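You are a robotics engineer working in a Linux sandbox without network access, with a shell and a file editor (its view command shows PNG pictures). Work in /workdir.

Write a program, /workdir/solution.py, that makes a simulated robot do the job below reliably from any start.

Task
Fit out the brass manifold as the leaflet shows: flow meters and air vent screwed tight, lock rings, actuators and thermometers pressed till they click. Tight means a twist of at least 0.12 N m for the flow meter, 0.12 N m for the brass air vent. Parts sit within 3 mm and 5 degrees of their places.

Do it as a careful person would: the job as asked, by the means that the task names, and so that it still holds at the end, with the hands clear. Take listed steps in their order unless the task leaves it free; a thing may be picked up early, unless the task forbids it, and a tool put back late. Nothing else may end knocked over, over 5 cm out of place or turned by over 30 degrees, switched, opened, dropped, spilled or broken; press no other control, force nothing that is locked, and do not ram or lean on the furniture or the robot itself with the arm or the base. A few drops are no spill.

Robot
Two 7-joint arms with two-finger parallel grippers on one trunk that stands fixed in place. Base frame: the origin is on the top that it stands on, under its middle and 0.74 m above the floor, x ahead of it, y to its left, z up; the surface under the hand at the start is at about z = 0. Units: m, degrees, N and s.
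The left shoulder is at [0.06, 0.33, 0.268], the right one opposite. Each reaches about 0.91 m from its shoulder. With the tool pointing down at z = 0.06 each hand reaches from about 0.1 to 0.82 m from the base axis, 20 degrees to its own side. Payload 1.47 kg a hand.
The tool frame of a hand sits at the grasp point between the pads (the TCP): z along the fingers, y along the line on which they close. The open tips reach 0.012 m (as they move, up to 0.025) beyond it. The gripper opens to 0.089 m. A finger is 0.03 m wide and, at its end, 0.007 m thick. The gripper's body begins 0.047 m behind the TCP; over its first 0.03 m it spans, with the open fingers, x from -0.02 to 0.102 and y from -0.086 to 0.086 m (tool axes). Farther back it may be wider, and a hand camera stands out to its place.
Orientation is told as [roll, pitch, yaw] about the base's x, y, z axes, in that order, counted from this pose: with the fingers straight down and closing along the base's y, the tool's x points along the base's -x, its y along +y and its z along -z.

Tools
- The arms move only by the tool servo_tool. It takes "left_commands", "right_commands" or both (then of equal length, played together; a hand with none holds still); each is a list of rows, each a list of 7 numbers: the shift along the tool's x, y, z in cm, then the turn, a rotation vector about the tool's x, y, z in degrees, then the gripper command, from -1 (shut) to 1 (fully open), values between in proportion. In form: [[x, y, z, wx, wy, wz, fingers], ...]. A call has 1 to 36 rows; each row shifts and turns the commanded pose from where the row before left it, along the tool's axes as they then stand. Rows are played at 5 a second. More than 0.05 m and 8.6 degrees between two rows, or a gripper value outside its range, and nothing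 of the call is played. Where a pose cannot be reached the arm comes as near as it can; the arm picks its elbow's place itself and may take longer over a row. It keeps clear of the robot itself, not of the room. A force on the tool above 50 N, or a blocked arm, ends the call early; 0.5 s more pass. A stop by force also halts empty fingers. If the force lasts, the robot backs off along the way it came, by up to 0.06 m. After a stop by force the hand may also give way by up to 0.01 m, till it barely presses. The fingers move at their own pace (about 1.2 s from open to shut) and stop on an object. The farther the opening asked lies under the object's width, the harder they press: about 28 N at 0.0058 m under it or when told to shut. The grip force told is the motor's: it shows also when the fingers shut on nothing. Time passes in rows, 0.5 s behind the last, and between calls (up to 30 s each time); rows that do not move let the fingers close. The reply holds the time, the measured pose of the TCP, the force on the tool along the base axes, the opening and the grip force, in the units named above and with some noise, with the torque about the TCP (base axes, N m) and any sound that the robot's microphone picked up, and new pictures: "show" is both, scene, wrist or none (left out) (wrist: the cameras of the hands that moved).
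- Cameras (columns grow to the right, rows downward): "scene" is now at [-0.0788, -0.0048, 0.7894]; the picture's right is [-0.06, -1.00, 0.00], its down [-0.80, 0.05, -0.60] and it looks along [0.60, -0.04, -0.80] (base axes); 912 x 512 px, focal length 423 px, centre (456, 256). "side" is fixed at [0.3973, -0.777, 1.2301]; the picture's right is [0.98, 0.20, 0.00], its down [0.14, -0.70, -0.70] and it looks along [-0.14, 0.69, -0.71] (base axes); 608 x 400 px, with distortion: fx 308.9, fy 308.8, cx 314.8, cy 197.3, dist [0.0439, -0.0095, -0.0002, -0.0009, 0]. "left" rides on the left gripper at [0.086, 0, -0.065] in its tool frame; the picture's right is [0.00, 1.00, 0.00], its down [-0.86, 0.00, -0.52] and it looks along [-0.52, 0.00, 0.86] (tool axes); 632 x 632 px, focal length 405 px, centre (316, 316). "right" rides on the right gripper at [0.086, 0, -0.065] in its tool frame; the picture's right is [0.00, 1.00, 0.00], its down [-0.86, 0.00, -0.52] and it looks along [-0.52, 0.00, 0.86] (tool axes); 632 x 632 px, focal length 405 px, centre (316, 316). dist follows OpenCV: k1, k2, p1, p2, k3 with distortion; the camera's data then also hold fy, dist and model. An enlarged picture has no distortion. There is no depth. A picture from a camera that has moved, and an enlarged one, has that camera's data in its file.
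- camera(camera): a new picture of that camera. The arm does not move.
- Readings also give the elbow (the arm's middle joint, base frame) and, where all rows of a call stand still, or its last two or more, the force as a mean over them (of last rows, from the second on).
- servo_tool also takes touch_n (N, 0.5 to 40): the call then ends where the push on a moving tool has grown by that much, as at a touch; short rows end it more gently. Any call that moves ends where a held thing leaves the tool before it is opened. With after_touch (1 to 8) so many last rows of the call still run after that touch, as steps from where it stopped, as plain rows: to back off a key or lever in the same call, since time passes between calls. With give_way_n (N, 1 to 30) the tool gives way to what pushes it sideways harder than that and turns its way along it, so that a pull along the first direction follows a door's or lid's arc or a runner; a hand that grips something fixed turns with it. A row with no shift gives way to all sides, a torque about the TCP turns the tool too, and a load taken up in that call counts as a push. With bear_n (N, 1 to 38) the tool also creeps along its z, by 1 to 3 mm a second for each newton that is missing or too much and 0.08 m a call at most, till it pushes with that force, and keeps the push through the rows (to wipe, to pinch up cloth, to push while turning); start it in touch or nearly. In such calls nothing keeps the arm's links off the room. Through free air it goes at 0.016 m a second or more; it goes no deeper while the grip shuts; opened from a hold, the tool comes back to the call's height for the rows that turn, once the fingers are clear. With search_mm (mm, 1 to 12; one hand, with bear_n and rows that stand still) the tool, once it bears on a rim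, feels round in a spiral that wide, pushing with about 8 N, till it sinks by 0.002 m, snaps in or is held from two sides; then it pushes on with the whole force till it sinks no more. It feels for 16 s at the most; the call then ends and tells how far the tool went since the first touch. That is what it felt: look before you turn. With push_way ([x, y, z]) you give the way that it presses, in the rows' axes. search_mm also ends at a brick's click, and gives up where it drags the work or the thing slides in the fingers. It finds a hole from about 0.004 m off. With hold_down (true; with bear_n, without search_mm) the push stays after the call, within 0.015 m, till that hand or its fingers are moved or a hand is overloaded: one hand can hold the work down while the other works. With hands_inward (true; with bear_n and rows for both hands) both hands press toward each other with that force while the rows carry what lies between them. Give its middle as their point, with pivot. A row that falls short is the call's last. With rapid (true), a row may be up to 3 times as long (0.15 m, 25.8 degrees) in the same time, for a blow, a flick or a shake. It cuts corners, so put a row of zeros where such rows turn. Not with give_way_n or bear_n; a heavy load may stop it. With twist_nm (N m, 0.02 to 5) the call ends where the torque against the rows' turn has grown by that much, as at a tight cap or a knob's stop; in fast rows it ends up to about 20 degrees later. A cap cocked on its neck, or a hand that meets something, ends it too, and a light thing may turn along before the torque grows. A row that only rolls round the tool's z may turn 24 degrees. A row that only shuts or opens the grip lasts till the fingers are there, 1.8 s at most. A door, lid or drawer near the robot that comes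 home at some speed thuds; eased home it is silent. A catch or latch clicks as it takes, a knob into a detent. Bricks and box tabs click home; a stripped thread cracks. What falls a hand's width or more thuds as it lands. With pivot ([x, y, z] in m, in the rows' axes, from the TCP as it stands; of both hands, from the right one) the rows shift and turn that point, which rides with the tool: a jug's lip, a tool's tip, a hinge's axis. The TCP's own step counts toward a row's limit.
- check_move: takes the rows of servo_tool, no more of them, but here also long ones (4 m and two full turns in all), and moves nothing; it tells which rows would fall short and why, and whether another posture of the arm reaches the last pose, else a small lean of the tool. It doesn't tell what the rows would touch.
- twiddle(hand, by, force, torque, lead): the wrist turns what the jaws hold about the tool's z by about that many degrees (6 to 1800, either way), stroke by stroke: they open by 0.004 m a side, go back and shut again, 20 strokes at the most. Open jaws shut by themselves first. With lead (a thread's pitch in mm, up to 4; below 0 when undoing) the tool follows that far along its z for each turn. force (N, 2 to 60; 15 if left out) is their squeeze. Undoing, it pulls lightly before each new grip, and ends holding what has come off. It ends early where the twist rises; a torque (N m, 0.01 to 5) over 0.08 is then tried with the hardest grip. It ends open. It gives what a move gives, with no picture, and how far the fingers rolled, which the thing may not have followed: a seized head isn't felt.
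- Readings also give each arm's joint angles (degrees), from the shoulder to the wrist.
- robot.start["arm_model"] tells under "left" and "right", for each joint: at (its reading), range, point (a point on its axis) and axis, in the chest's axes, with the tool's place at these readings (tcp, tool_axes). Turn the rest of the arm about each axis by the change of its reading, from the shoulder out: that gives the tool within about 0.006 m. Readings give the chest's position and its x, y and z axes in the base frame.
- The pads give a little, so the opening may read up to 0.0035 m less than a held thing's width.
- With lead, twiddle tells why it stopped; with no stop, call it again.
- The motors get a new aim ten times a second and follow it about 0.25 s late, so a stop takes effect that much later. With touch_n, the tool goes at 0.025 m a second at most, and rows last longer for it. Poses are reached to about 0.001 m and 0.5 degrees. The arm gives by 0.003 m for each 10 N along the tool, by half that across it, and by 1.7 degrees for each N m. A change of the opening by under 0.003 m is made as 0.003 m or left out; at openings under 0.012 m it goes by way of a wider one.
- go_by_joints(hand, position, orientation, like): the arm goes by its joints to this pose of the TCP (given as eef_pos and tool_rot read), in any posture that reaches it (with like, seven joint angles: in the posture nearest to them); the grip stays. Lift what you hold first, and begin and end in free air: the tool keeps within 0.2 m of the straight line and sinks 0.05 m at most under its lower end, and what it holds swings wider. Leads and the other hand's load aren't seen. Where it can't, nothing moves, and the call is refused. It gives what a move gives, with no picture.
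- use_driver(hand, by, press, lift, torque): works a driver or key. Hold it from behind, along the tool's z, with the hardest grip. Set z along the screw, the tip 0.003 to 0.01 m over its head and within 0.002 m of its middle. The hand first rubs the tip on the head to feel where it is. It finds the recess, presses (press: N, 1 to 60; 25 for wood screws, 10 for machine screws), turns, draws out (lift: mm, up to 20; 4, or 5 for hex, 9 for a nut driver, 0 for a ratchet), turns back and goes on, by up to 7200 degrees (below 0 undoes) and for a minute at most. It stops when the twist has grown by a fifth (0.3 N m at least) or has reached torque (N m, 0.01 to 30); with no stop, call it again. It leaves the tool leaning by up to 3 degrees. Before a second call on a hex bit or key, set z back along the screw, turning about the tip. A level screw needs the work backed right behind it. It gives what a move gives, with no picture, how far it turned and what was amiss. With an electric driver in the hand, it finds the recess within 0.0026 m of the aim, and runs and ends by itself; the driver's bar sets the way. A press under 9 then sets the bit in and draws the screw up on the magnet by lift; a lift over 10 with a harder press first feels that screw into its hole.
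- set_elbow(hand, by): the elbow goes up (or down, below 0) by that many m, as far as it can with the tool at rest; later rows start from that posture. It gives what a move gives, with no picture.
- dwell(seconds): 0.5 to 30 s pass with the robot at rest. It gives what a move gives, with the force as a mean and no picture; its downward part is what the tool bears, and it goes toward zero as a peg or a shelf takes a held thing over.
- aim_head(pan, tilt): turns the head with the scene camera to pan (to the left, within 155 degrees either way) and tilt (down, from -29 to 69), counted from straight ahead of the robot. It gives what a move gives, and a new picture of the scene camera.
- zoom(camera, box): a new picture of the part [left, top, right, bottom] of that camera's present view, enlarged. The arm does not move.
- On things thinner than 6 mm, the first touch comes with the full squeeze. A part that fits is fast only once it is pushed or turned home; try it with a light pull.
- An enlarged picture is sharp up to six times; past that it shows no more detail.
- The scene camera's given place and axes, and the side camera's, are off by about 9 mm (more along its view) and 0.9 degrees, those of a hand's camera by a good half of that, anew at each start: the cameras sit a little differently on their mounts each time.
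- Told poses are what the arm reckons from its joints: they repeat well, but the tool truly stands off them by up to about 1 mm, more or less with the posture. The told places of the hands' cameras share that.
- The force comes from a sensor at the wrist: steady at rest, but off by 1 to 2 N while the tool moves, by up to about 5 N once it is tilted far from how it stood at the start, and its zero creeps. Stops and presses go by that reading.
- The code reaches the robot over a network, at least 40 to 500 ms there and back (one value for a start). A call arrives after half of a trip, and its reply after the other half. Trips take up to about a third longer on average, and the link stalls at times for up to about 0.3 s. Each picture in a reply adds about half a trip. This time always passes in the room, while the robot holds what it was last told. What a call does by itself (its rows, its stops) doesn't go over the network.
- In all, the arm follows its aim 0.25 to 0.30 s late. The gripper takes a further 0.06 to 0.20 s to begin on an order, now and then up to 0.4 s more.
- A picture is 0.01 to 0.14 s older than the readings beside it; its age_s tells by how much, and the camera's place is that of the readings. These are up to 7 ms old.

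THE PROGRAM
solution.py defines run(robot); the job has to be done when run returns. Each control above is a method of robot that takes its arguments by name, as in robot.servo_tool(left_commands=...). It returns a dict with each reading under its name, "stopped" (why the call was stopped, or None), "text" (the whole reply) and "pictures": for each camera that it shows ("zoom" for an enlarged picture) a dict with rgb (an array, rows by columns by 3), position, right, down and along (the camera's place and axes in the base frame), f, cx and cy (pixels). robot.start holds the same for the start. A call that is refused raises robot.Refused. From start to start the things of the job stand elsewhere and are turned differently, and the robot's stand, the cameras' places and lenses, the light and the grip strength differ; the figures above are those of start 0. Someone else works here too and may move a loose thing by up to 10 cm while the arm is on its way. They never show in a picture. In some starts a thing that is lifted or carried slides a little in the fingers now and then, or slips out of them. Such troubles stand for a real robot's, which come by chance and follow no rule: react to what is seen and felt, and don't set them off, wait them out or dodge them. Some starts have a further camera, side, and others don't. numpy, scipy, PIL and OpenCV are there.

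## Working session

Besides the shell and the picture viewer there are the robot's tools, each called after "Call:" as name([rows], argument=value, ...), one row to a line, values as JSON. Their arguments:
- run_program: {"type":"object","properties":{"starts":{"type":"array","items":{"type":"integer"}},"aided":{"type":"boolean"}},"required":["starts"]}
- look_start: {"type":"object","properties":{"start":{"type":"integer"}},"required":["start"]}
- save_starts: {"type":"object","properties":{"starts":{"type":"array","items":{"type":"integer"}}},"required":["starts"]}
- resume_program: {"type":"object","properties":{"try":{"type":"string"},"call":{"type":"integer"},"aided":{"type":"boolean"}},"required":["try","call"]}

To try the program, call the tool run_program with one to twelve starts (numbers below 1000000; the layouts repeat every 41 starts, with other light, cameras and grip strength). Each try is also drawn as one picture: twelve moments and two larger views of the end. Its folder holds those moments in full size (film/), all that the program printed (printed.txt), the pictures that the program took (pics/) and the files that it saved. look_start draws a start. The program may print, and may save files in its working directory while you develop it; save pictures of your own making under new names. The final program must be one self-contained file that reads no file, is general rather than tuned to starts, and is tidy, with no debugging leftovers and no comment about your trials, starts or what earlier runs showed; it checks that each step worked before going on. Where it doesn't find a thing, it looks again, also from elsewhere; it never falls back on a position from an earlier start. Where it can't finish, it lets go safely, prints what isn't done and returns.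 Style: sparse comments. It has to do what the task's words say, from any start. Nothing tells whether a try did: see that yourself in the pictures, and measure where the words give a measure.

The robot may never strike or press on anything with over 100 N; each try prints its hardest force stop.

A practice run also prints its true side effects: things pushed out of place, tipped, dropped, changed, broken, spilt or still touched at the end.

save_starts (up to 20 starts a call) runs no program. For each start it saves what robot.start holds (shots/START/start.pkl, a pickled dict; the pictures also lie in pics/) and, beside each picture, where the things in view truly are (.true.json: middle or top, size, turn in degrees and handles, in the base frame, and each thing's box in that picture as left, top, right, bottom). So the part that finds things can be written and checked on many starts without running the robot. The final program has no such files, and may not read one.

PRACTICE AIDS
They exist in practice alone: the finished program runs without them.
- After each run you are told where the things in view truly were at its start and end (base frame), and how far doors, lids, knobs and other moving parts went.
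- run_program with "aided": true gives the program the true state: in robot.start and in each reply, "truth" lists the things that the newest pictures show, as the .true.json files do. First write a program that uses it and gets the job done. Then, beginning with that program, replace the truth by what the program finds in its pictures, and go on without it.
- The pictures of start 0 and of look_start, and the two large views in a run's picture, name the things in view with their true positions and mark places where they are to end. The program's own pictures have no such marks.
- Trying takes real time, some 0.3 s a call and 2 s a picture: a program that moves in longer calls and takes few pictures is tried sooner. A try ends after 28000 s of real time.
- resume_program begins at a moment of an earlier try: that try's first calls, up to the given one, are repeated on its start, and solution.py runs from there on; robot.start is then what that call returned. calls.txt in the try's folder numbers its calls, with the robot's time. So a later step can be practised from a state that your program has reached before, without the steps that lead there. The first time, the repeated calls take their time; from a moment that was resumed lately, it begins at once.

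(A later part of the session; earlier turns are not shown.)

```bash
cd /workdir; python3 -c "
import json,glob,pickle,os
import numpy as np
for s in range(41):
    if not os.path.exists(f'shots/{s}/start.pkl'): continue
    th={}
    for f in glob.glob(f'shots/{s}/pics/*.true.json'):
        d=json.load(open(f))
        for t in d['things']:
            th.setdefault(t['name'],{})[tuple(t['centre'])]=t
    d=pickle.load(open(f'shots/{s}/start.pkl','rb'))
    g=lambda n: [(c,t['yaw']) for c,t in th.get(n,{}).items()]
    print(s,g('manifold kit board'),g('brass manifold'),g('manifold leaflet'),g('brass air vent'),g('red thermometer'),list(d['pictures']),'head' if 'head pan, tilt' in d else '', d['left_eef_pos'],d['right_eef_pos'], d['pictures']['left']['f'],d['pictures']['right']['f'],d['pictures']['left']['rgb'].shape)
"
```

```text
0 [((0.47, 0.0, 0.019), 90.0)] [((0.47, -0.004, 0.061), 90.0)] [((0.177, 0.005, 0.133), 84.0)] [((0.38, -0.23, 0.047), 90.0)] [((0.54, 0.315, 0.036), 90.0)] ['scene', 'right', 'left', 'side'] head [0.3651, 0.1404, 0.3368] [0.3568, -0.1595, 0.3832] 404.9 404.9 (632, 632, 3)
1 [((0.57, 0.0, 0.019), 90.0)] [((0.57, -0.003, 0.061), 90.0)] [((0.247, -0.038, 0.133), 83.0)] [((0.48, -0.23, 0.047), 90.0)] [((0.64, 0.315, 0.036), 90.0)] ['scene', 'right', 'left', 'side']  [0.3518, 0.1707, 0.3742] [0.3688, -0.1316, 0.3411] 404.9 404.9 (632, 632, 3)
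2 [((0.57, 0.0, 0.019), 90.0)] [((0.57, -0.004, 0.061), 90.0)] [((0.252, 0.007, 0.133), 100.0)] [((0.48, -0.23, 0.047), 90.0)] [((0.64, 0.315, 0.036), 90.0)] ['scene', 'right', 'left', 'side']  [0.4132, 0.209, 0.3042] [0.3647, -0.1427, 0.3783] 404.9 404.9 (632, 632, 3)
3 [((0.47, 0.0, 0.019), 90.0)] [((0.47, -0.004, 0.061), 90.0)] [((0.196, -0.041, 0.133), 84.0)] [((0.38, -0.23, 0.047), 90.0)] [((0.54, 0.315, 0.036), 90.0)] ['scene', 'right', 'left', 'side']  [0.3706, 0.1273, 0.3844] [0.3453, -0.1845, 0.346] 404.9 404.9 (632, 632, 3)
4 [((0.57, 0.0, 0.019), 90.0)] [((0.57, -0.004, 0.061), 90.0)] [((0.274, 0.011, 0.133), 82.0)] [((0.48, -0.23, 0.047), 90.0)] [((0.64, 0.315, 0.036), 90.0)] ['scene', 'right', 'left', 'side']  [0.3715, 0.1223, 0.3142] [0.3633, -0.1447, 0.3839] 404.9 404.9 (632, 632, 3)
5 [((0.47, 0.0, 0.019), 90.0)] [((0.47, -0.004, 0.061), 90.0)] [((0.211, 0.084, 0.133), 90.0)] [((0.38, -0.23, 0.047), 90.0)] [((0.54, 0.315, 0.036), 90.0)] ['scene', 'right', 'left', 'side'] head [0.4277, 0.177, 0.3077] [0.3702, -0.1275, 0.337] 404.9 404.9 (632, 632, 3)
6 [((0.47, 0.0, 0.019), 90.0)] [((0.47, -0.003, 0.061), 90.0)] [((0.204, -0.068, 0.133), 93.0)] [((0.38, -0.23, 0.047), 90.0)] [((0.54, 0.315, 0.036), 90.0)] ['scene', 'right', 'left', 'side'] head [0.354, 0.169, 0.3404] [0.3691, -0.1316, 0.348] 404.9 404.9 (632, 632, 3)
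7 [((0.47, 0.0, 0.019), 90.0)] [((0.47, -0.003, 0.061), 90.0)] [((0.177, -0.003, 0.133), 88.0)] [((0.38, -0.23, 0.047), 90.0)] [((0.54, 0.315, 0.036), 90.0)] ['scene', 'right', 'left', 'side'] head [0.4125, 0.2101, 0.2995] [0.3619, -0.1495, 0.36] 404.9 404.9 (632, 632, 3)
8 [((0.52, 0.0, 0.019), 90.0)] [((0.52, -0.004, 0.061), 90.0)] [((0.21, 0.043, 0.133), 103.0)] [((0.43, -0.23, 0.047), 90.0)] [((0.59, 0.315, 0.036), 90.0)] ['scene', 'right', 'left', 'side']  [0.4633, 0.2516, 0.3112] [0.4336, -0.33, 0.3111] 404.9 404.9 (632, 632, 3)
9 [((0.57, 0.0, 0.019), 90.0)] [((0.57, -0.003, 0.061), 90.0)] [((0.254, 0.026, 0.133), 90.0)] [((0.48, -0.23, 0.047), 90.0)] [((0.64, 0.315, 0.036), 90.0)] ['scene', 'right', 'left', 'side']  [0.4563, 0.2254, 0.2886] [0.4186, -0.1974, 0.2956] 404.9 404.9 (632, 632, 3)
10 [((0.57, 0.0, 0.019), 90.0)] [((0.57, -0.004, 0.061), 90.0)] [((0.255, 0.038, 0.133), 82.0)] [((0.48, -0.23, 0.047), 90.0)] [((0.64, 0.315, 0.036), 90.0)] ['scene', 'right', 'left', 'side'] head [0.3715, 0.1245, 0.3191] [0.359, -0.1562, 0.3729] 404.9 404.9 (632, 632, 3)
11 [((0.57, 0.0, 0.019), 90.0)] [((0.57, -0.004, 0.061), 90.0)] [((0.248, -0.053, 0.133), 81.0)] [((0.48, -0.23, 0.047), 90.0)] [((0.64, 0.315, 0.036), 90.0)] ['scene', 'right', 'left', 'side'] head [0.3529, 0.1705, 0.3616] [0.353, -0.1697, 0.3636] 404.9 404.9 (632, 632, 3)
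12 [((0.52, 0.0, 0.019), 90.0)] [((0.52, -0.004, 0.061), 90.0)] [((0.206, 0.046, 0.133), 102.0)] [((0.43, -0.23, 0.047), 90.0)] [((0.59, 0.315, 0.036), 90.0)] ['scene', 'right', 'left', 'side']  [0.3608, 0.1534, 0.3381] [0.5499, -0.3303, 0.357] 404.9 404.9 (632, 632, 3)
13 [((0.47, 0.0, 0.019), 90.0)] [((0.47, -0.004, 0.061), 90.0)] [((0.217, -0.056, 0.133), 90.0)] [((0.38, -0.23, 0.047), 90.0)] [((0.54, 0.315, 0.036), 90.0)] ['scene', 'right', 'left', 'side']  [0.3613, 0.1509, 0.3373] [0.3551, -0.1653, 0.3954] 404.9 404.9 (632, 632, 3)
14 [((0.47, 0.0, 0.019), 90.0)] [((0.47, -0.004, 0.061), 90.0)] [((0.19, -0.023, 0.133), 96.0)] [((0.38, -0.23, 0.047), 90.0)] [((0.54, 0.315, 0.036), 90.0)] ['scene', 'right', 'left', 'side']  [0.3685, 0.1328, 0.3742] [0.3543, -0.1675, 0.3283] 404.9 404.9 (632, 632, 3)
15 [((0.57, 0.0, 0.019), 90.0)] [((0.57, -0.004, 0.061), 90.0)] [((0.255, 0.06, 0.133), 100.0)] [((0.48, -0.23, 0.047), 90.0)] [((0.64, 0.315, 0.036), 90.0)] ['scene', 'right', 'left', 'side']  [0.3605, 0.1525, 0.3716] [0.3618, -0.1504, 0.394] 404.9 404.9 (632, 632, 3)
16 [((0.57, 0.0, 0.019), 90.0)] [((0.57, -0.003, 0.061), 90.0)] [((0.259, 0.013, 0.133), 77.0)] [((0.48, -0.23, 0.047), 90.0)] [((0.64, 0.315, 0.036), 90.0)] ['scene', 'right', 'left', 'side'] head [0.3474, 0.1805, 0.3448] [0.3668, -0.1366, 0.3575] 404.9 404.9 (632, 632, 3)
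18 [((0.57, 0.0, 0.019), 90.0)] [((0.57, -0.003, 0.061), 90.0)] [((0.248, 0.033, 0.133), 80.0)] [((0.48, -0.23, 0.047), 90.0)] [((0.64, 0.315, 0.036), 90.0)] ['scene', 'right', 'left', 'side'] head [0.3551, 0.1654, 0.3494] [0.3651, -0.1411, 0.3556] 404.9 404.9 (632, 632, 3)
19 [((0.57, 0.0, 0.019), 90.0)] [((0.57, -0.003, 0.061), 90.0)] [((0.277, -0.081, 0.133), 85.0)] [((0.48, -0.23, 0.047), 90.0)] [((0.64, 0.315, 0.036), 90.0)] ['scene', 'right', 'left', 'side'] head [0.3561, 0.1624, 0.366] [0.4117, -0.2109, 0.3137] 404.9 404.9 (632, 632, 3)
20 [((0.57, 0.0, 0.019), 90.0)] [((0.57, -0.003, 0.061), 90.0)] [((0.263, 0.013, 0.133), 93.0)] [((0.48, -0.23, 0.047), 90.0)] [((0.64, 0.315, 0.036), 90.0)] ['scene', 'right', 'left'] head [0.365, 0.1422, 0.3245] [0.4376, -0.6819, 0.3112] 404.9 404.9 (632, 632, 3)
21 [((0.57, 0.0, 0.019), 90.0)] [((0.57, -0.004, 0.061), 90.0)] [((0.277, -0.108, 0.133), 83.0)] [((0.48, -0.23, 0.047), 90.0)] [((0.64, 0.315, 0.036), 90.0)] ['scene', 'right', 'left', 'side'] head [0.3687, 0.1338, 0.387] [0.3653, -0.1418, 0.3748] 404.9 404.9 (632, 632, 3)
22 [] [] [((0.389, 0.073, 0.133), 83.0)] [((0.58, -0.23, 0.047), 90.0)] [((0.74, 0.315, 0.036), 90.0)] ['scene', 'right', 'left', 'side'] head [0.3639, 0.1448, 0.3849] [0.3534, -0.6037, 0.3622] 404.9 404.9 (632, 632, 3)
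23 [((0.57, 0.0, 0.019), 90.0)] [((0.57, -0.003, 0.061), 90.0)] [((0.246, 0.028, 0.133), 107.0)] [((0.48, -0.23, 0.047), 90.0)] [((0.64, 0.315, 0.036), 90.0)] ['scene', 'right', 'left', 'side']  [0.3624, 0.1487, 0.3306] [0.4382, -0.6818, 0.321] 404.9 404.9 (632, 632, 3)
24 [] [] [((0.389, -0.071, 0.133), 95.0)] [((0.58, -0.23, 0.047), 90.0)] [((0.74, 0.315, 0.036), 90.0)] ['scene', 'right', 'left', 'side'] head [0.36, 0.1544, 0.3887] [0.4375, -0.682, 0.3202] 404.9 404.9 (632, 632, 3)
25 [((0.57, 0.0, 0.019), 90.0)] [((0.57, -0.004, 0.061), 90.0)] [((0.269, -0.084, 0.133), 77.0)] [((0.48, -0.23, 0.047), 90.0)] [((0.64, 0.315, 0.036), 90.0)] ['scene', 'right', 'left', 'side'] head [0.3457, 0.1847, 0.3453] [0.4373, -0.6821, 0.3437] 404.9 404.9 (632, 632, 3)
26 [((0.52, 0.0, 0.019), 90.0)] [((0.52, -0.003, 0.061), 90.0)] [((0.216, 0.016, 0.133), 95.0)] [((0.43, -0.23, 0.047), 90.0)] [((0.59, 0.315, 0.036), 90.0)] ['scene', 'right', 'left', 'side']  [0.362, 0.1496, 0.377] [0.4123, -0.2101, 0.3025] 404.9 404.9 (632, 632, 3)
27 [((0.47, 0.0, 0.019), 90.0)] [((0.47, -0.003, 0.061), 90.0)] [((0.197, -0.019, 0.133), 91.0)] [((0.38, -0.23, 0.047), 90.0)] [((0.54, 0.315, 0.036), 90.0)] ['scene', 'right', 'left', 'side'] head [0.355, 0.1652, 0.3338] [0.3726, -0.1205, 0.3199] 404.9 404.9 (632, 632, 3)
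28 [((0.47, 0.0, 0.019), 90.0)] [((0.47, -0.003, 0.061), 90.0)] [((0.203, 0.016, 0.133), 86.0)] [((0.38, -0.23, 0.047), 90.0)] [((0.54, 0.315, 0.036), 90.0)] ['scene', 'right', 'left', 'side']  [0.3648, 0.143, 0.3271] [0.3737, -0.1158, 0.3218] 404.9 404.9 (632, 632, 3)
29 [((0.57, 0.0, 0.019), 90.0)] [((0.57, -0.003, 0.061), 90.0)] [((0.255, 0.051, 0.133), 104.0)] [((0.48, -0.23, 0.047), 90.0)] [((0.64, 0.315, 0.036), 90.0)] ['scene', 'right', 'left', 'side']  [0.3692, 0.1297, 0.3283] [0.418, -0.1988, 0.3015] 404.9 404.9 (632, 632, 3)
30 [((0.57, 0.0, 0.019), 90.0)] [((0.57, -0.003, 0.061), 90.0)] [((0.27, 0.022, 0.133), 99.0)] [((0.48, -0.23, 0.047), 90.0)] [((0.64, 0.315, 0.036), 90.0)] ['scene', 'right', 'left', 'side']  [0.3542, 0.166, 0.3516] [0.4204, -0.1935, 0.3011] 404.9 404.9 (632, 632, 3)
31 [] [((0.67, -0.004, 0.061), 90.0)] [((0.354, -0.071, 0.133), 107.0)] [((0.58, -0.23, 0.047), 90.0)] [((0.74, 0.315, 0.036), 90.0)] ['scene', 'right', 'left', 'side']  [0.4094, 0.2159, 0.3228] [0.3528, -0.6029, 0.343] 404.9 404.9 (632, 632, 3)
32 [((0.474, 0.262, 0.019), 135.0)] [((0.476, 0.259, 0.061), 135.0)] [((0.307, -0.019, 0.133), 121.0)] [((0.573, 0.035, 0.047), 135.0)] [((0.301, 0.534, 0.036), 135.0)] ['scene', 'right', 'left', 'side']  [0.3528, 0.4586, 0.3912] [0.4627, 0.0078, 0.3116] 404.9 404.9 (632, 632, 3)
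33 [((0.47, 0.0, 0.019), 90.0)] [((0.47, -0.004, 0.061), 90.0)] [((0.178, 0.024, 0.133), 88.0)] [((0.38, -0.23, 0.047), 90.0)] [((0.54, 0.315, 0.036), 90.0)] ['scene', 'right', 'left', 'side'] head [0.3668, 0.1367, 0.3795] [0.3737, -0.1167, 0.366] 404.9 404.9 (632, 632, 3)
34 [((0.57, 0.0, 0.019), 90.0)] [((0.57, -0.003, 0.061), 90.0)] [((0.243, 0.011, 0.133), 102.0)] [((0.48, -0.23, 0.047), 90.0)] [((0.64, 0.315, 0.036), 90.0)] ['scene', 'right', 'left', 'side'] head [0.3671, 0.1366, 0.3657] [0.4375, -0.6816, 0.3176] 404.9 404.9 (632, 632, 3)
35 [((0.474, 0.262, 0.019), 135.0)] [((0.476, 0.259, 0.061), 135.0)] [] [((0.573, 0.035, 0.047), 135.0)] [((0.301, 0.534, 0.036), 135.0)] ['scene', 'right', 'left', 'side']  [0.3441, 0.3741, 0.3547] [0.4483, -0.4294, 0.3405] 404.9 404.9 (632, 632, 3)
36 [((0.47, 0.0, 0.019), 90.0)] [((0.47, -0.003, 0.061), 90.0)] [((0.183, 0.034, 0.133), 83.0)] [((0.38, -0.23, 0.047), 90.0)] [((0.54, 0.315, 0.036), 90.0)] ['scene', 'right', 'left', 'side'] head [0.4383, 0.1482, 0.295] [0.4227, -0.1872, 0.2887] 404.9 404.9 (632, 632, 3)
37 [((0.57, 0.0, 0.019), 90.0)] [((0.57, -0.003, 0.061), 90.0)] [((0.275, 0.121, 0.133), 98.0)] [((0.48, -0.23, 0.047), 90.0)] [((0.64, 0.315, 0.036), 90.0)] ['scene', 'right', 'left', 'side']  [0.3611, 0.152, 0.3899] [0.3732, -0.118, 0.3665] 404.9 404.9 (632, 632, 3)
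38 [((0.52, 0.0, 0.019), 90.0)] [((0.52, -0.004, 0.061), 90.0)] [((0.208, 0.071, 0.133), 87.0)] [((0.43, -0.23, 0.047), 90.0)] [((0.59, 0.315, 0.036), 90.0)] ['scene', 'right', 'left', 'side']  [0.4283, 0.1764, 0.3034] [0.3443, -0.1861, 0.3901] 404.9 404.9 (632, 632, 3)
39 [((0.57, 0.0, 0.019), 90.0)] [((0.57, -0.003, 0.061), 90.0)] [((0.243, 0.019, 0.133), 79.0)] [((0.48, -0.23, 0.047), 90.0)] [((0.64, 0.315, 0.036), 90.0)] ['scene', 'right', 'left', 'side'] head [0.3685, 0.1325, 0.3534] [0.4211, -0.1924, 0.3065] 404.9 404.9 (632, 632, 3)
```

Call:
save_starts(starts=[40,58,99,41,73,76,63])

```text
shots/40: start.pkl, pics/000_scene.true.json, pics/000_right.true.json, pics/000_left.true.json, pics/000_side.true.json
shots/58: start.pkl, pics/000_scene.true.json, pics/000_right.true.json, pics/000_left.true.json, pics/000_side.true.json
shots/99: start.pkl, pics/000_scene.true.json, pics/000_right.true.json, pics/000_left.true.json, pics/000_side.true.json
shots/41: start.pkl, pics/000_scene.true.json, pics/000_right.true.json, pics/000_left.true.json, pics/000_side.true.json
shots/73: start.pkl, pics/000_scene.true.json, pics/000_right.true.json, pics/000_left.true.json, pics/000_side.true.json
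shots/76: start.pkl, pics/000_scene.true.json, pics/000_right.true.json, pics/000_left.true.json, pics/000_side.true.json
shots/63: start.pkl, pics/000_scene.true.json, pics/000_right.true.json, pics/000_left.true.json, pics/000_side.true.json
```

Call:
look_start(start=32)

```text
t: 0.0
left_eef_pos: [0.3528, 0.4586, 0.3912]
left_tool_rot: [0.0, 0.0, 0.0]
left_wrist_force: [0.0, 0.0, 0.0]
left_moment: [0.0, 0.0, 0.0]
left_grip_width: 0.0888
left_gripper_force: 0.1
left_joint angles: [-58.4, -32.7, 23.2, 116.7, 12.3, 93.7, 142.3]
left_elbow: [0.0161, 0.219, 0.541]
right_eef_pos: [0.4627, 0.0078, 0.3116]
right_tool_rot: [0.0, 0.0, 0.0]
right_wrist_force: [0.0, 0.0, 0.0]
right_moment: [0.0, 0.0, 0.0]
right_grip_width: 0.0888
right_gripper_force: 0.1
right_joint angles: [31.7, 9.3, 9.2, 92.0, -1.5, 78.8, -138.9]
right_elbow: [0.1389, -0.2709, 0.5489]
chest position: [-0.0001, 0.0, 0.268]
chest axes: [[1.0, 0.0, 0.0], [0.0, 1.0, 0.0], [0.0, 0.0, 1.0]]
pictures: runs/004_start32/pics/000_scene.png, runs/004_start32/pics/000_right.png, runs/004_start32/pics/000_left.png, runs/004_start32/pics/000_side.png
```

View /workdir/runs/004_start32/pics/000_scene.png

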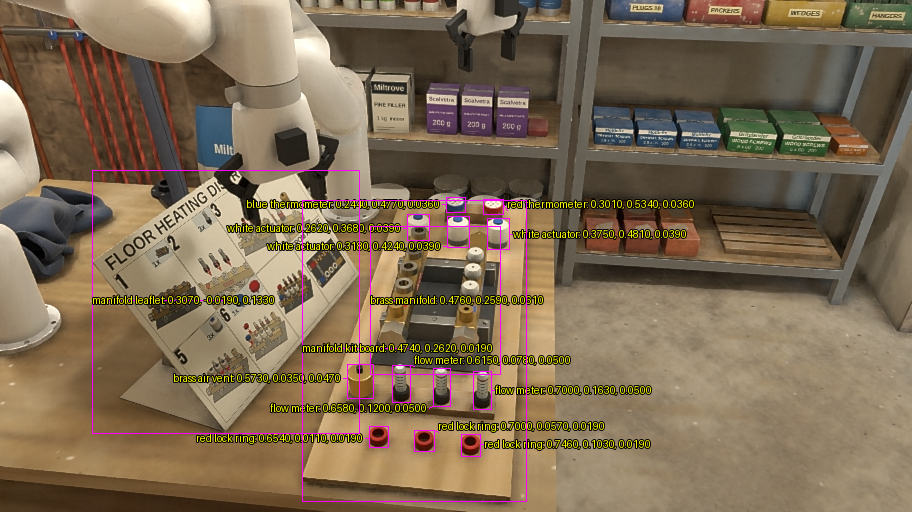

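```bash
cd /workdir; python3 -c "
import json,glob,pickle,os
import numpy as np
for s in [40, 58, 99, 41, 73, 76, 63]:
    if not os.path.exists(f'shots/{s}/start.pkl'): continue
    th={}
    for f in glob.glob(f'shots/{s}/pics/*.true.json'):
        d=json.load(open(f))
        for t in d['things']:
            th.setdefault(t['name'],{})[tuple(t['centre'])]=t
    d=pickle.load(open(f'shots/{s}/start.pkl','rb'))
    g=lambda n: [(c,t['yaw']) for c,t in th.get(n,{}).items()]
    print(s,g('manifold kit board'),g('brass manifold'),g('manifold leaflet'),g('brass air vent'),g('red thermometer'),list(d['pictures']),'head' if 'head pan, tilt' in d else '', d['left_eef_pos'],d['right_eef_pos'], d['pictures']['left']['f'],d['pictures']['right']['f'],d['pictures']['left']['rgb'].shape)
"
python3 -c "
import cv2,numpy as np,os
ims=[]
for s in [20,22,24,31,32,35,40,58]:
    im=cv2.imread(f'shots/{s}/pics/000_scene.png')
    im=cv2.resize(im,(800,450))
    cv2.putText(im,str(s),(5,25),0,1,(0,255,0),2)
    ims.append(im)
cv2.imwrite('v/a.png',np.vstack([np.hstack(ims[i:i+2]) for i in range(0,8,2)]))
"
```

```text
40 [((0.57, 0.0, 0.019), 90.0)] [((0.57, -0.003, 0.061), 90.0)] [((0.252, -0.043, 0.133), 79.0)] [((0.48, -0.23, 0.047), 90.0)] [((0.64, 0.315, 0.036), 90.0)] ['scene', 'right', 'left', 'side'] head [0.3702, 0.128, 0.3269] [0.4355, -0.2368, 0.3145] 404.9 404.9 (632, 632, 3)
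58 [] [] [] [((0.58, -0.23, 0.047), 90.0)] [((0.74, 0.315, 0.036), 90.0)] ['scene', 'right', 'left', 'side'] head [0.353, 0.6029, 0.359] [0.3527, -0.603, 0.3716] 404.9 404.9 (632, 632, 3)
99 [] [] [] [((0.58, -0.23, 0.047), 90.0)] [((0.74, 0.315, 0.036), 90.0)] ['scene', 'right', 'left', 'side'] head [0.3533, 0.6035, 0.3739] [0.3533, -0.6031, 0.3446] 404.9 404.9 (632, 632, 3)
41 [((0.47, 0.0, 0.019), 90.0)] [((0.47, -0.003, 0.061), 90.0)] [((0.177, 0.005, 0.133), 84.0)] [((0.38, -0.23, 0.047), 90.0)] [((0.54, 0.315, 0.036), 90.0)] ['scene', 'right', 'left', 'side'] head [0.3671, 0.1368, 0.3502] [0.432, -0.1653, 0.2979] 404.9 404.9 (632, 632, 3)
73 [((0.474, 0.262, 0.019), 135.0)] [((0.476, 0.259, 0.061), 135.0)] [((0.307, -0.019, 0.133), 121.0)] [((0.573, 0.035, 0.047), 135.0)] [((0.301, 0.534, 0.036), 135.0)] ['scene', 'right', 'left', 'side'] head [0.3123, 0.4227, 0.3757] [0.4625, 0.0174, 0.3341] 404.9 404.9 (632, 632, 3)
76 [] [((0.476, 0.259, 0.061), 135.0)] [] [((0.573, 0.035, 0.047), 135.0)] [((0.301, 0.534, 0.036), 135.0)] ['scene', 'right', 'left', 'side']  [0.3635, 0.5393, 0.3648] [0.4477, -0.4292, 0.3765] 404.9 404.9 (632, 632, 3)
63 [] [((0.67, -0.003, 0.061), 90.0)] [((0.389, 0.073, 0.133), 83.0)] [((0.58, -0.23, 0.047), 90.0)] [((0.74, 0.315, 0.036), 90.0)] ['scene', 'right', 'left', 'side'] head [0.408, 0.2203, 0.3053] [0.438, -0.6817, 0.2937] 404.9 404.9 (632, 632, 3)
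```

View /workdir/v/a.png

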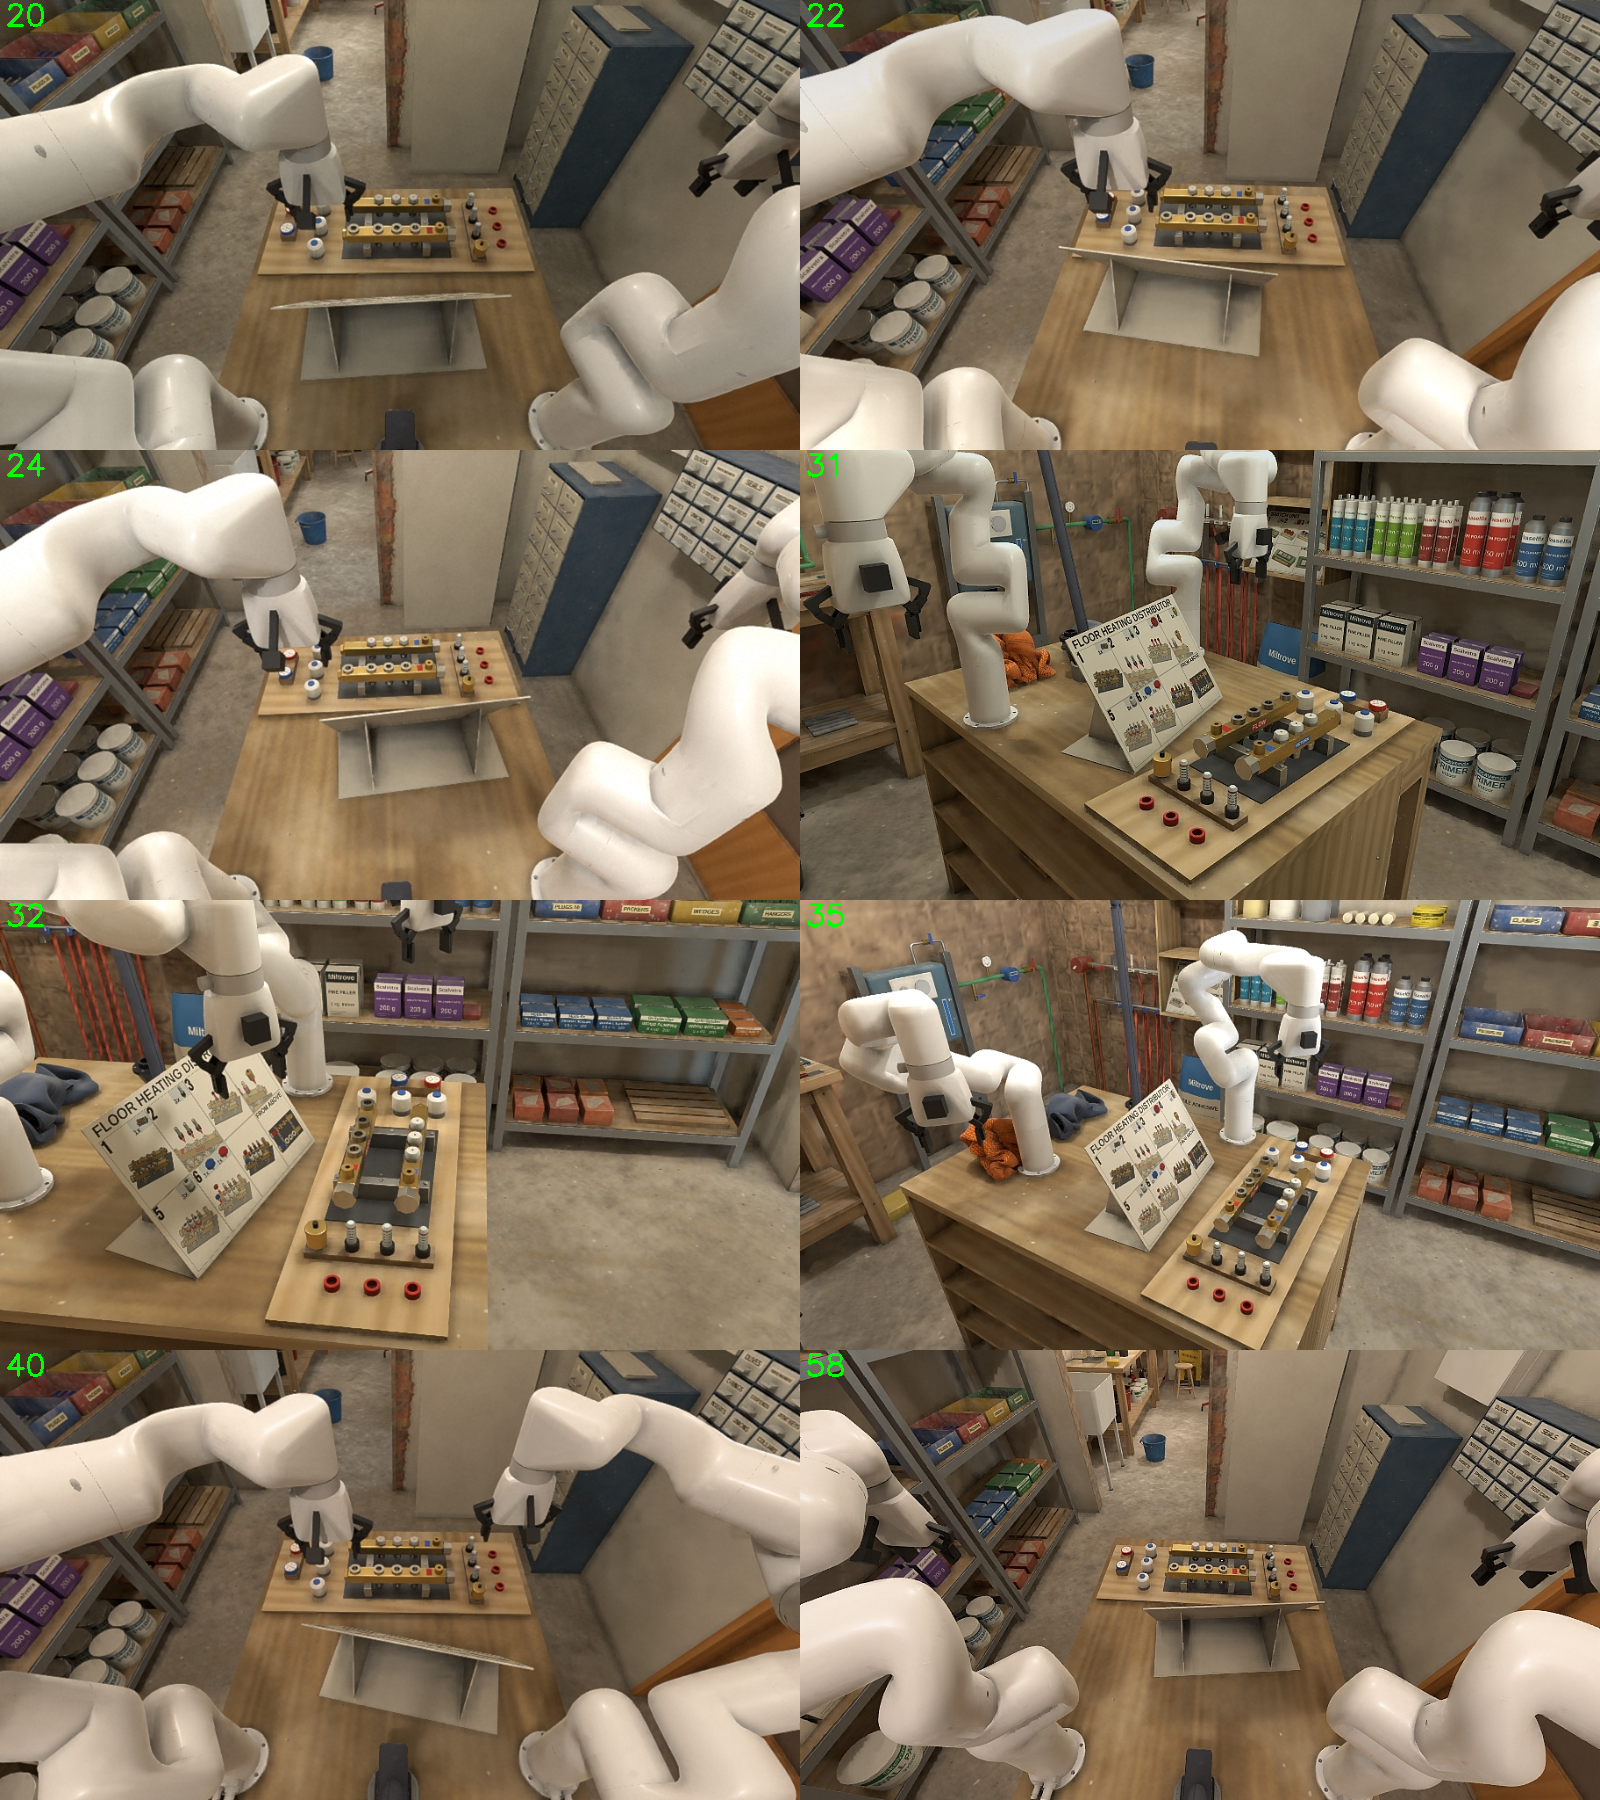

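```bash
cd /workdir; cat > solution.py <<'EOF'
import json, numpy as np
def run(robot):
    s=robot.start
    tr=s.get('truth')
    print(json.dumps(tr,default=str)[:6000])
    print([m for m in dir(robot) if not m.startswith('_')])
    robot.zoom(camera='scene',box=[150,130,390,370])
    robot.zoom(camera='scene',box=[170,160,290,280])
    robot.zoom(camera='scene',box=[260,130,380,250])
    robot.zoom(camera='scene',box=[200,250,320,370])
    robot.zoom(camera='scene',box=[280,200,400,320])
    robot.zoom(camera='scene',box=[280,240,520,420])
EOF
```

```text
(no output)
```

Call:
run_program(starts=[2], aided=true)

```text
start 2: the program ran to its end; ended at 1 s after 6 calls; force stops 0; side effects: none; picture: runs/005_start2/film.png
truly, at the start (base frame, m): red lock ring middle [0.65, -0.305, 0.019], turned 90.0 degrees; flow meter middle [0.66, -0.23, 0.05], turned 90.0 degrees; flow meter middle [0.6, -0.23, 0.05], turned 90.0 degrees; white actuator middle [0.495, 0.225, 0.039], turned 90.0 degrees; red lock ring middle [0.585, -0.305, 0.019], turned 90.0 degrees; red lock ring middle [0.52, -0.305, 0.019], turned 90.0 degrees; brass air vent middle [0.48, -0.23, 0.047], turned 90.0 degrees; flow meter middle [0.54, -0.23, 0.05], turned 90.0 degrees; white actuator middle [0.655, 0.225, 0.039], turned 90.0 degrees; red thermometer middle [0.64, 0.315, 0.036], turned 90.0 degrees; white actuator middle [0.575, 0.225, 0.039], turned 90.0 degrees; blue thermometer middle [0.56, 0.315, 0.036], turned 90.0 degrees; manifold leaflet middle [0.252, 0.007, 0.133], turned 100.0 degrees; brass manifold middle [0.57, -0.004, 0.061], turned 90.0 degrees; manifold kit board middle [0.57, 0.0, 0.019], turned 90.0 degrees
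truly, at the end (base frame, m): red lock ring middle [0.65, -0.305, 0.019], turned 90.0 degrees; flow meter middle [0.66, -0.23, 0.05], turned 90.0 degrees; flow meter middle [0.6, -0.23, 0.05], turned 90.0 degrees; white actuator middle [0.495, 0.225, 0.039], turned 90.0 degrees; red lock ring middle [0.585, -0.305, 0.019], turned 90.0 degrees; red lock ring middle [0.52, -0.305, 0.019], turned 90.0 degrees; brass air vent middle [0.48, -0.23, 0.047], turned 90.0 degrees; flow meter middle [0.54, -0.23, 0.05], turned 90.0 degrees; white actuator middle [0.655, 0.225, 0.039], turned 90.0 degrees; red thermometer middle [0.64, 0.315, 0.036], turned 90.0 degrees; white actuator middle [0.575, 0.225, 0.039], turned 90.0 degrees; blue thermometer middle [0.56, 0.315, 0.036], turned 90.0 degrees; manifold leaflet middle [0.252, 0.007, 0.133], turned 100.0 degrees; brass manifold middle [0.57, -0.004, 0.061], turned 90.0 degrees; manifold kit board middle [0.57, 0.0, 0.019], turned 90.0 degrees
[{"name": "red lock ring", "centre": [0.65, -0.305, 0.019], "size": [0.027, 0.027, 0.014], "yaw": 90.0, "tilt": 0, "foot_top_z": [0.012, 0.026]}, {"name": "flow meter", "centre": [0.66, -0.23, 0.05], "size": [0.026, 0.026, 0.069], "yaw": 90.0, "tilt": 0, "foot_top_z": [0.015, 0.084]}, {"name": "flow meter", "centre": [0.6, -0.23, 0.05], "size": [0.026, 0.026, 0.069], "yaw": 90.0, "tilt": 0, "foot_top_z": [0.015, 0.084]}, {"name": "white actuator", "centre": [0.495, 0.225, 0.039], "size": [0.043, 0.043, 0.054], "yaw": 90.0, "tilt": 0, "foot_top_z": [0.012, 0.066]}, {"name": "red lock ring", "centre": [0.585, -0.305, 0.019], "size": [0.027, 0.027, 0.014], "yaw": 90.0, "tilt": 0, "foot_top_z": [0.012, 0.026]}, {"name": "red lock ring", "centre": [0.52, -0.305, 0.019], "size": [0.027, 0.027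, 0.014], "yaw": 90.0, "tilt": 0, "foot_top_z": [0.012, 0.026]}, {"name": "brass air vent", "centre": [0.48, -0.23, 0.047], "size": [0.038, 0.038, 0.063], "yaw": 90.0, "tilt": 0, "foot_top_z": [0.015, 0.078]}, {"name": "flow meter", "centre": [0.54, -0.23, 0.05], "size": [0.026, 0.026, 0.069], "yaw": 90.0, "tilt": 0, "foot_top_z": [0.015, 0.084]}, {"name": "white actuator", "centre": [0.655, 0.225, 0.039], "size": [0.043, 0.043, 0.054], "yaw": 90.0, "tilt": 0, "foot_top_z": [0.012, 0.066]}, {"name": "red thermometer", "centre": [0.64, 0.315, 0.036], "size": [0.041, 0.041, 0.032], "yaw": 90.0, "tilt": 0, "foot_top_z": [0.02, 0.052]}, {"name": "white actuator", "centre": [0.575, 0.225, 0.039], "size": [0.043, 0.043, 0.054], "yaw": 90.0, "tilt": 0, "foot_top_z": [0.012, 0.066]}, {"name": "blue thermometer", "centre": [0.56, 0.315, 0.036], "size": [0.041, 0.041, 0.032], "yaw": 90.0, "tilt": 0, "foot_top_z": [0.02, 0.052]}, {"name": "manifold leaflet", "centre": [0.252, 0.007, 0.133], "size": [0.42, 0.193, 0.265], "yaw": 100.0, "tilt": 0, "foot_top_z": [0.0, 0.265]}, {"name": "brass manifold", "centre": [0.57, -0.004, 0.061], "size": [0.317, 0.19, 0.097], "yaw": 90.0, "tilt": 0, "foot_top_z": [0.012, 0.109]}, {"name": "manifold kit board", "centre": [0.57, 0.0, 0.019], "size": [0.76, 0.28, 0.038], "yaw": 90.0, "tilt": 0, "foot_top_z": [0.0, 0.038]}]
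['Refused', 'start']
```

```bash
cd /workdir; ls runs/005_start2 runs/005_start2/pics; cat runs/005_start2/calls.txt; python3 -c "
import cv2,glob
for f in sorted(glob.glob('runs/005_start2/pics/*.png')): print(f,cv2.imread(f).shape)"
```

```text
runs/005_start2:
calls.txt
film
film.png
pics
printed.txt
solution.py

runs/005_start2/pics:
000_left.json
000_left.png
000_right.json
000_right.png
000_scene.json
000_scene.png
000_side.json
000_side.png
001_zoom.json
001_zoom.png
002_zoom.json
002_zoom.png
003_zoom.json
003_zoom.png
004_zoom.json
004_zoom.png
005_zoom.json
005_zoom.png
006_zoom.json
006_zoom.png
1 0.1 s zoom
2 0.1 s zoom
3 0.2 s zoom
4 0.3 s zoom
5 0.4 s zoom
6 0.5 s zoom
runs/005_start2/pics/000_left.png (632, 632, 3)
runs/005_start2/pics/000_right.png (632, 632, 3)
runs/005_start2/pics/000_scene.png (512, 912, 3)
runs/005_start2/pics/000_side.png (400, 608, 3)
runs/005_start2/pics/001_zoom.png (512, 912, 3)
runs/005_start2/pics/002_zoom.png (512, 912, 3)
runs/005_start2/pics/003_zoom.png (512, 912, 3)
runs/005_start2/pics/004_zoom.png (512, 912, 3)
runs/005_start2/pics/005_zoom.png (512, 912, 3)
runs/005_start2/pics/006_zoom.png (512, 912, 3)
```

View /workdir/runs/005_start2/pics/001_zoom.png

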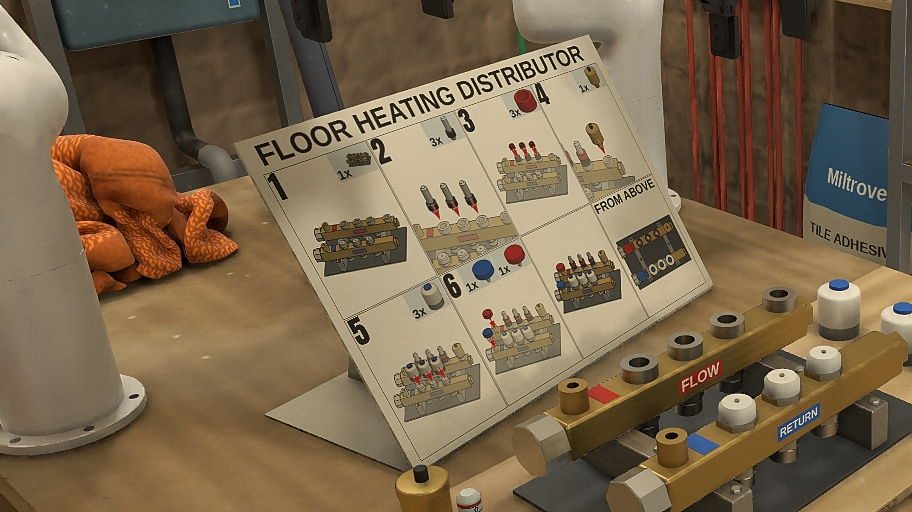

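View /workdir/runs/005_start2/pics/002_zoom.png

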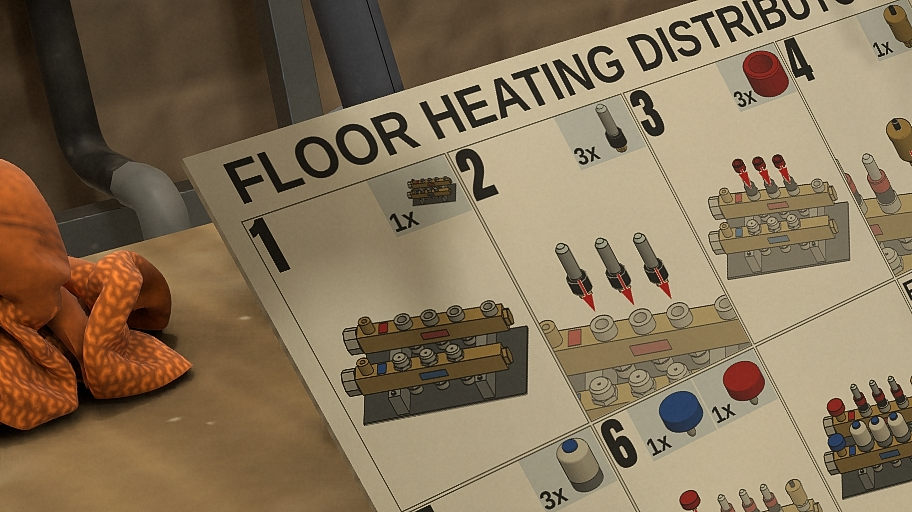

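View /workdir/runs/005_start2/pics/005_zoom.png

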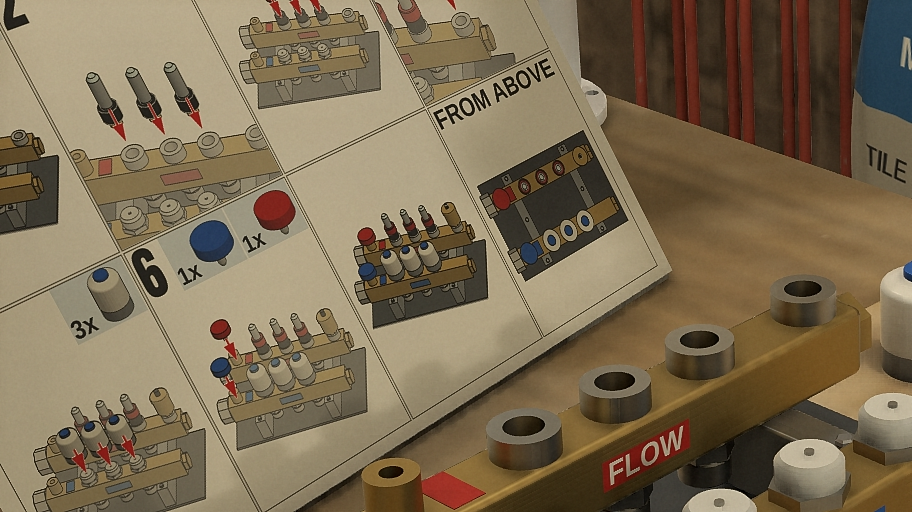

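View /workdir/runs/005_start2/pics/006_zoom.png

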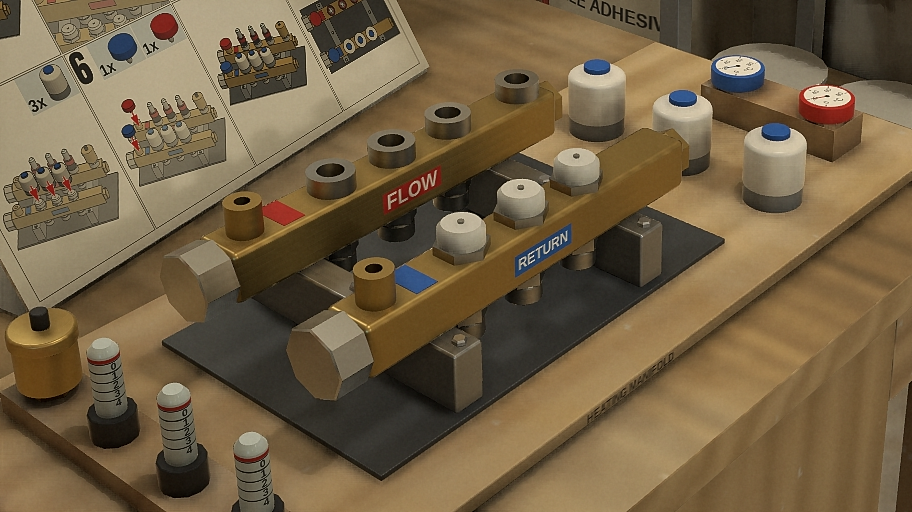

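```bash
cd /workdir; mkdir -p dev; cat > dev/base.py <<'EOF'
import json, pickle, time
import numpy as np, cv2
from scipy.spatial.transform import Rotation as Rot
np.set_printoptions(precision=4, suppress=True, linewidth=200)
R0 = np.diag([-1., 1., -1.])
def R_rpy(rpy): return Rot.from_euler('xyz', rpy, degrees=True).as_matrix() @ R0
def rpy_R(R): return Rot.from_matrix(R @ R0).as_euler('xyz', degrees=True)
def Ryaw(y, pitch=0., roll=0.): return R_rpy([roll, pitch, y])
class Bot:
    def __init__(s, robot):
        s.r = robot; s.last = robot.start
        s.g = {h: 1.0 if robot.start[h+'_grip_width']>0.085 else -1.0 for h in ('left','right')}
        s.n=0; s.log=[]
    def call(s, name, **k):
        r = getattr(s.r, name)(**k)
        if 'left_eef_pos' in r or 'right_eef_pos' in r: s.last = {**s.last, **r}
        return r
    def pose(s, h): return np.array(s.last[h+'_eef_pos'], float), R_rpy(s.last[h+'_tool_rot'])
    def rows(s, h, pts, step=0.045, ang=8.0):
        p, R = s.pose(h); out=[]
        for (q, Q) in pts:
            q=np.array(q,float)
            if Q is None: Q=R
            w = Rot.from_matrix(R.T @ Q).as_rotvec()
            n = max(1, int(np.ceil(max(np.linalg.norm(q-p)/step, np.degrees(np.linalg.norm(w))/ang))))
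            d=(q-p)/n; dR=Rot.from_rotvec(w/n).as_matrix()
            for i in range(n):
                out.append([*(100*R.T@d), *np.degrees(w/n), s.g[h]]); R=R@dR
            p=q
        return [[float(x) for x in r] for r in out]
    def play(s,h,rows,**k):
        k.setdefault('show','none')
        for i in range(0,len(rows),36):
            r=s.call('servo_tool', **{h+'_commands':rows[i:i+36]}, **k)
            if r['stopped']: print('STOPPED',r['stopped']); break
        return r
    def move(s,h,q,Q=None,step=0.045,ang=8.0,**k):
        return s.play(h,s.rows(h,[(q,Q)],step,ang),**k)
    def grip(s,h,g,n=1,**k):
        s.g[h]=g
        return s.play(h,[[0,0,0,0,0,0,g]]*n,**k)
    def st(s,h,tag=''):
        l=s.last
        print(tag,h,'t',l['t'],'p',l[h+'_eef_pos'],'r',l[h+'_tool_rot'],'F',l[h+'_wrist_force'],'M',l[h+'_moment'],'w',l[h+'_grip_width'],'gf',l[h+'_gripper_force'],'q',l[h+'_joint angles'])
    def pic(s,h,box=None):
        r = s.call('camera',camera=h) if box is None else s.call('zoom',camera=h,box=box)
        p=r['pictures'][h if box is None else 'zoom']
        return p
EOF
cat > dev/e1.py <<'EOF'
def run(robot):
    b=Bot(robot)
    out=[]
    def view(h,p,yaw,pitch=0,roll=0,zs=()):
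        r=b.move(h,p,Ryaw(yaw,pitch,roll)); b.st(h,str((p,yaw,pitch)))
        r=b.call('dwell',seconds=0.5); b.st(h,'  dwell')
        pic=b.pic(h); out.append((h,b.pose(h),None,pic))
        for z in zs:
            pic=b.pic(h,z); out.append((h,b.pose(h),z,pic))
    print(b.move('left',[0.4,0.45,0.35],Ryaw(0))['text'])
    view('right',[0.5,-0.05,0.32],0,31)
    view('right',[0.5,-0.05,0.24],0,31)
    view('right',[0.47,-0.05,0.22],0)
    view('right',[0.47,0.05,0.22],0)
    view('right',[0.47,0.0,0.22],45)
    view('right',[0.47,0.0,0.22],90)
    view('right',[0.47,-0.1,0.22],90)
    view('right',[0.47,-0.2,0.2],90)
    view('right',[0.47,-0.25,0.2],0)
    view('right',[0.47,-0.25,0.2],-45)
    view('right',[0.47,-0.15,0.22],-90)
    view('right',[0.47,-0.0,0.22],-90)
    view('right',[0.47,-0.45,0.3],0)
    view('left',[0.47,0.25,0.2],0)
    view('left',[0.47,0.25,0.2],-60)
    view('left',[0.47,0.25,0.2],60)
    pickle.dump(out,open('views.pkl','wb'))
EOF
cat dev/base.py dev/e1.py > solution.py
```

```text
(no output)
```

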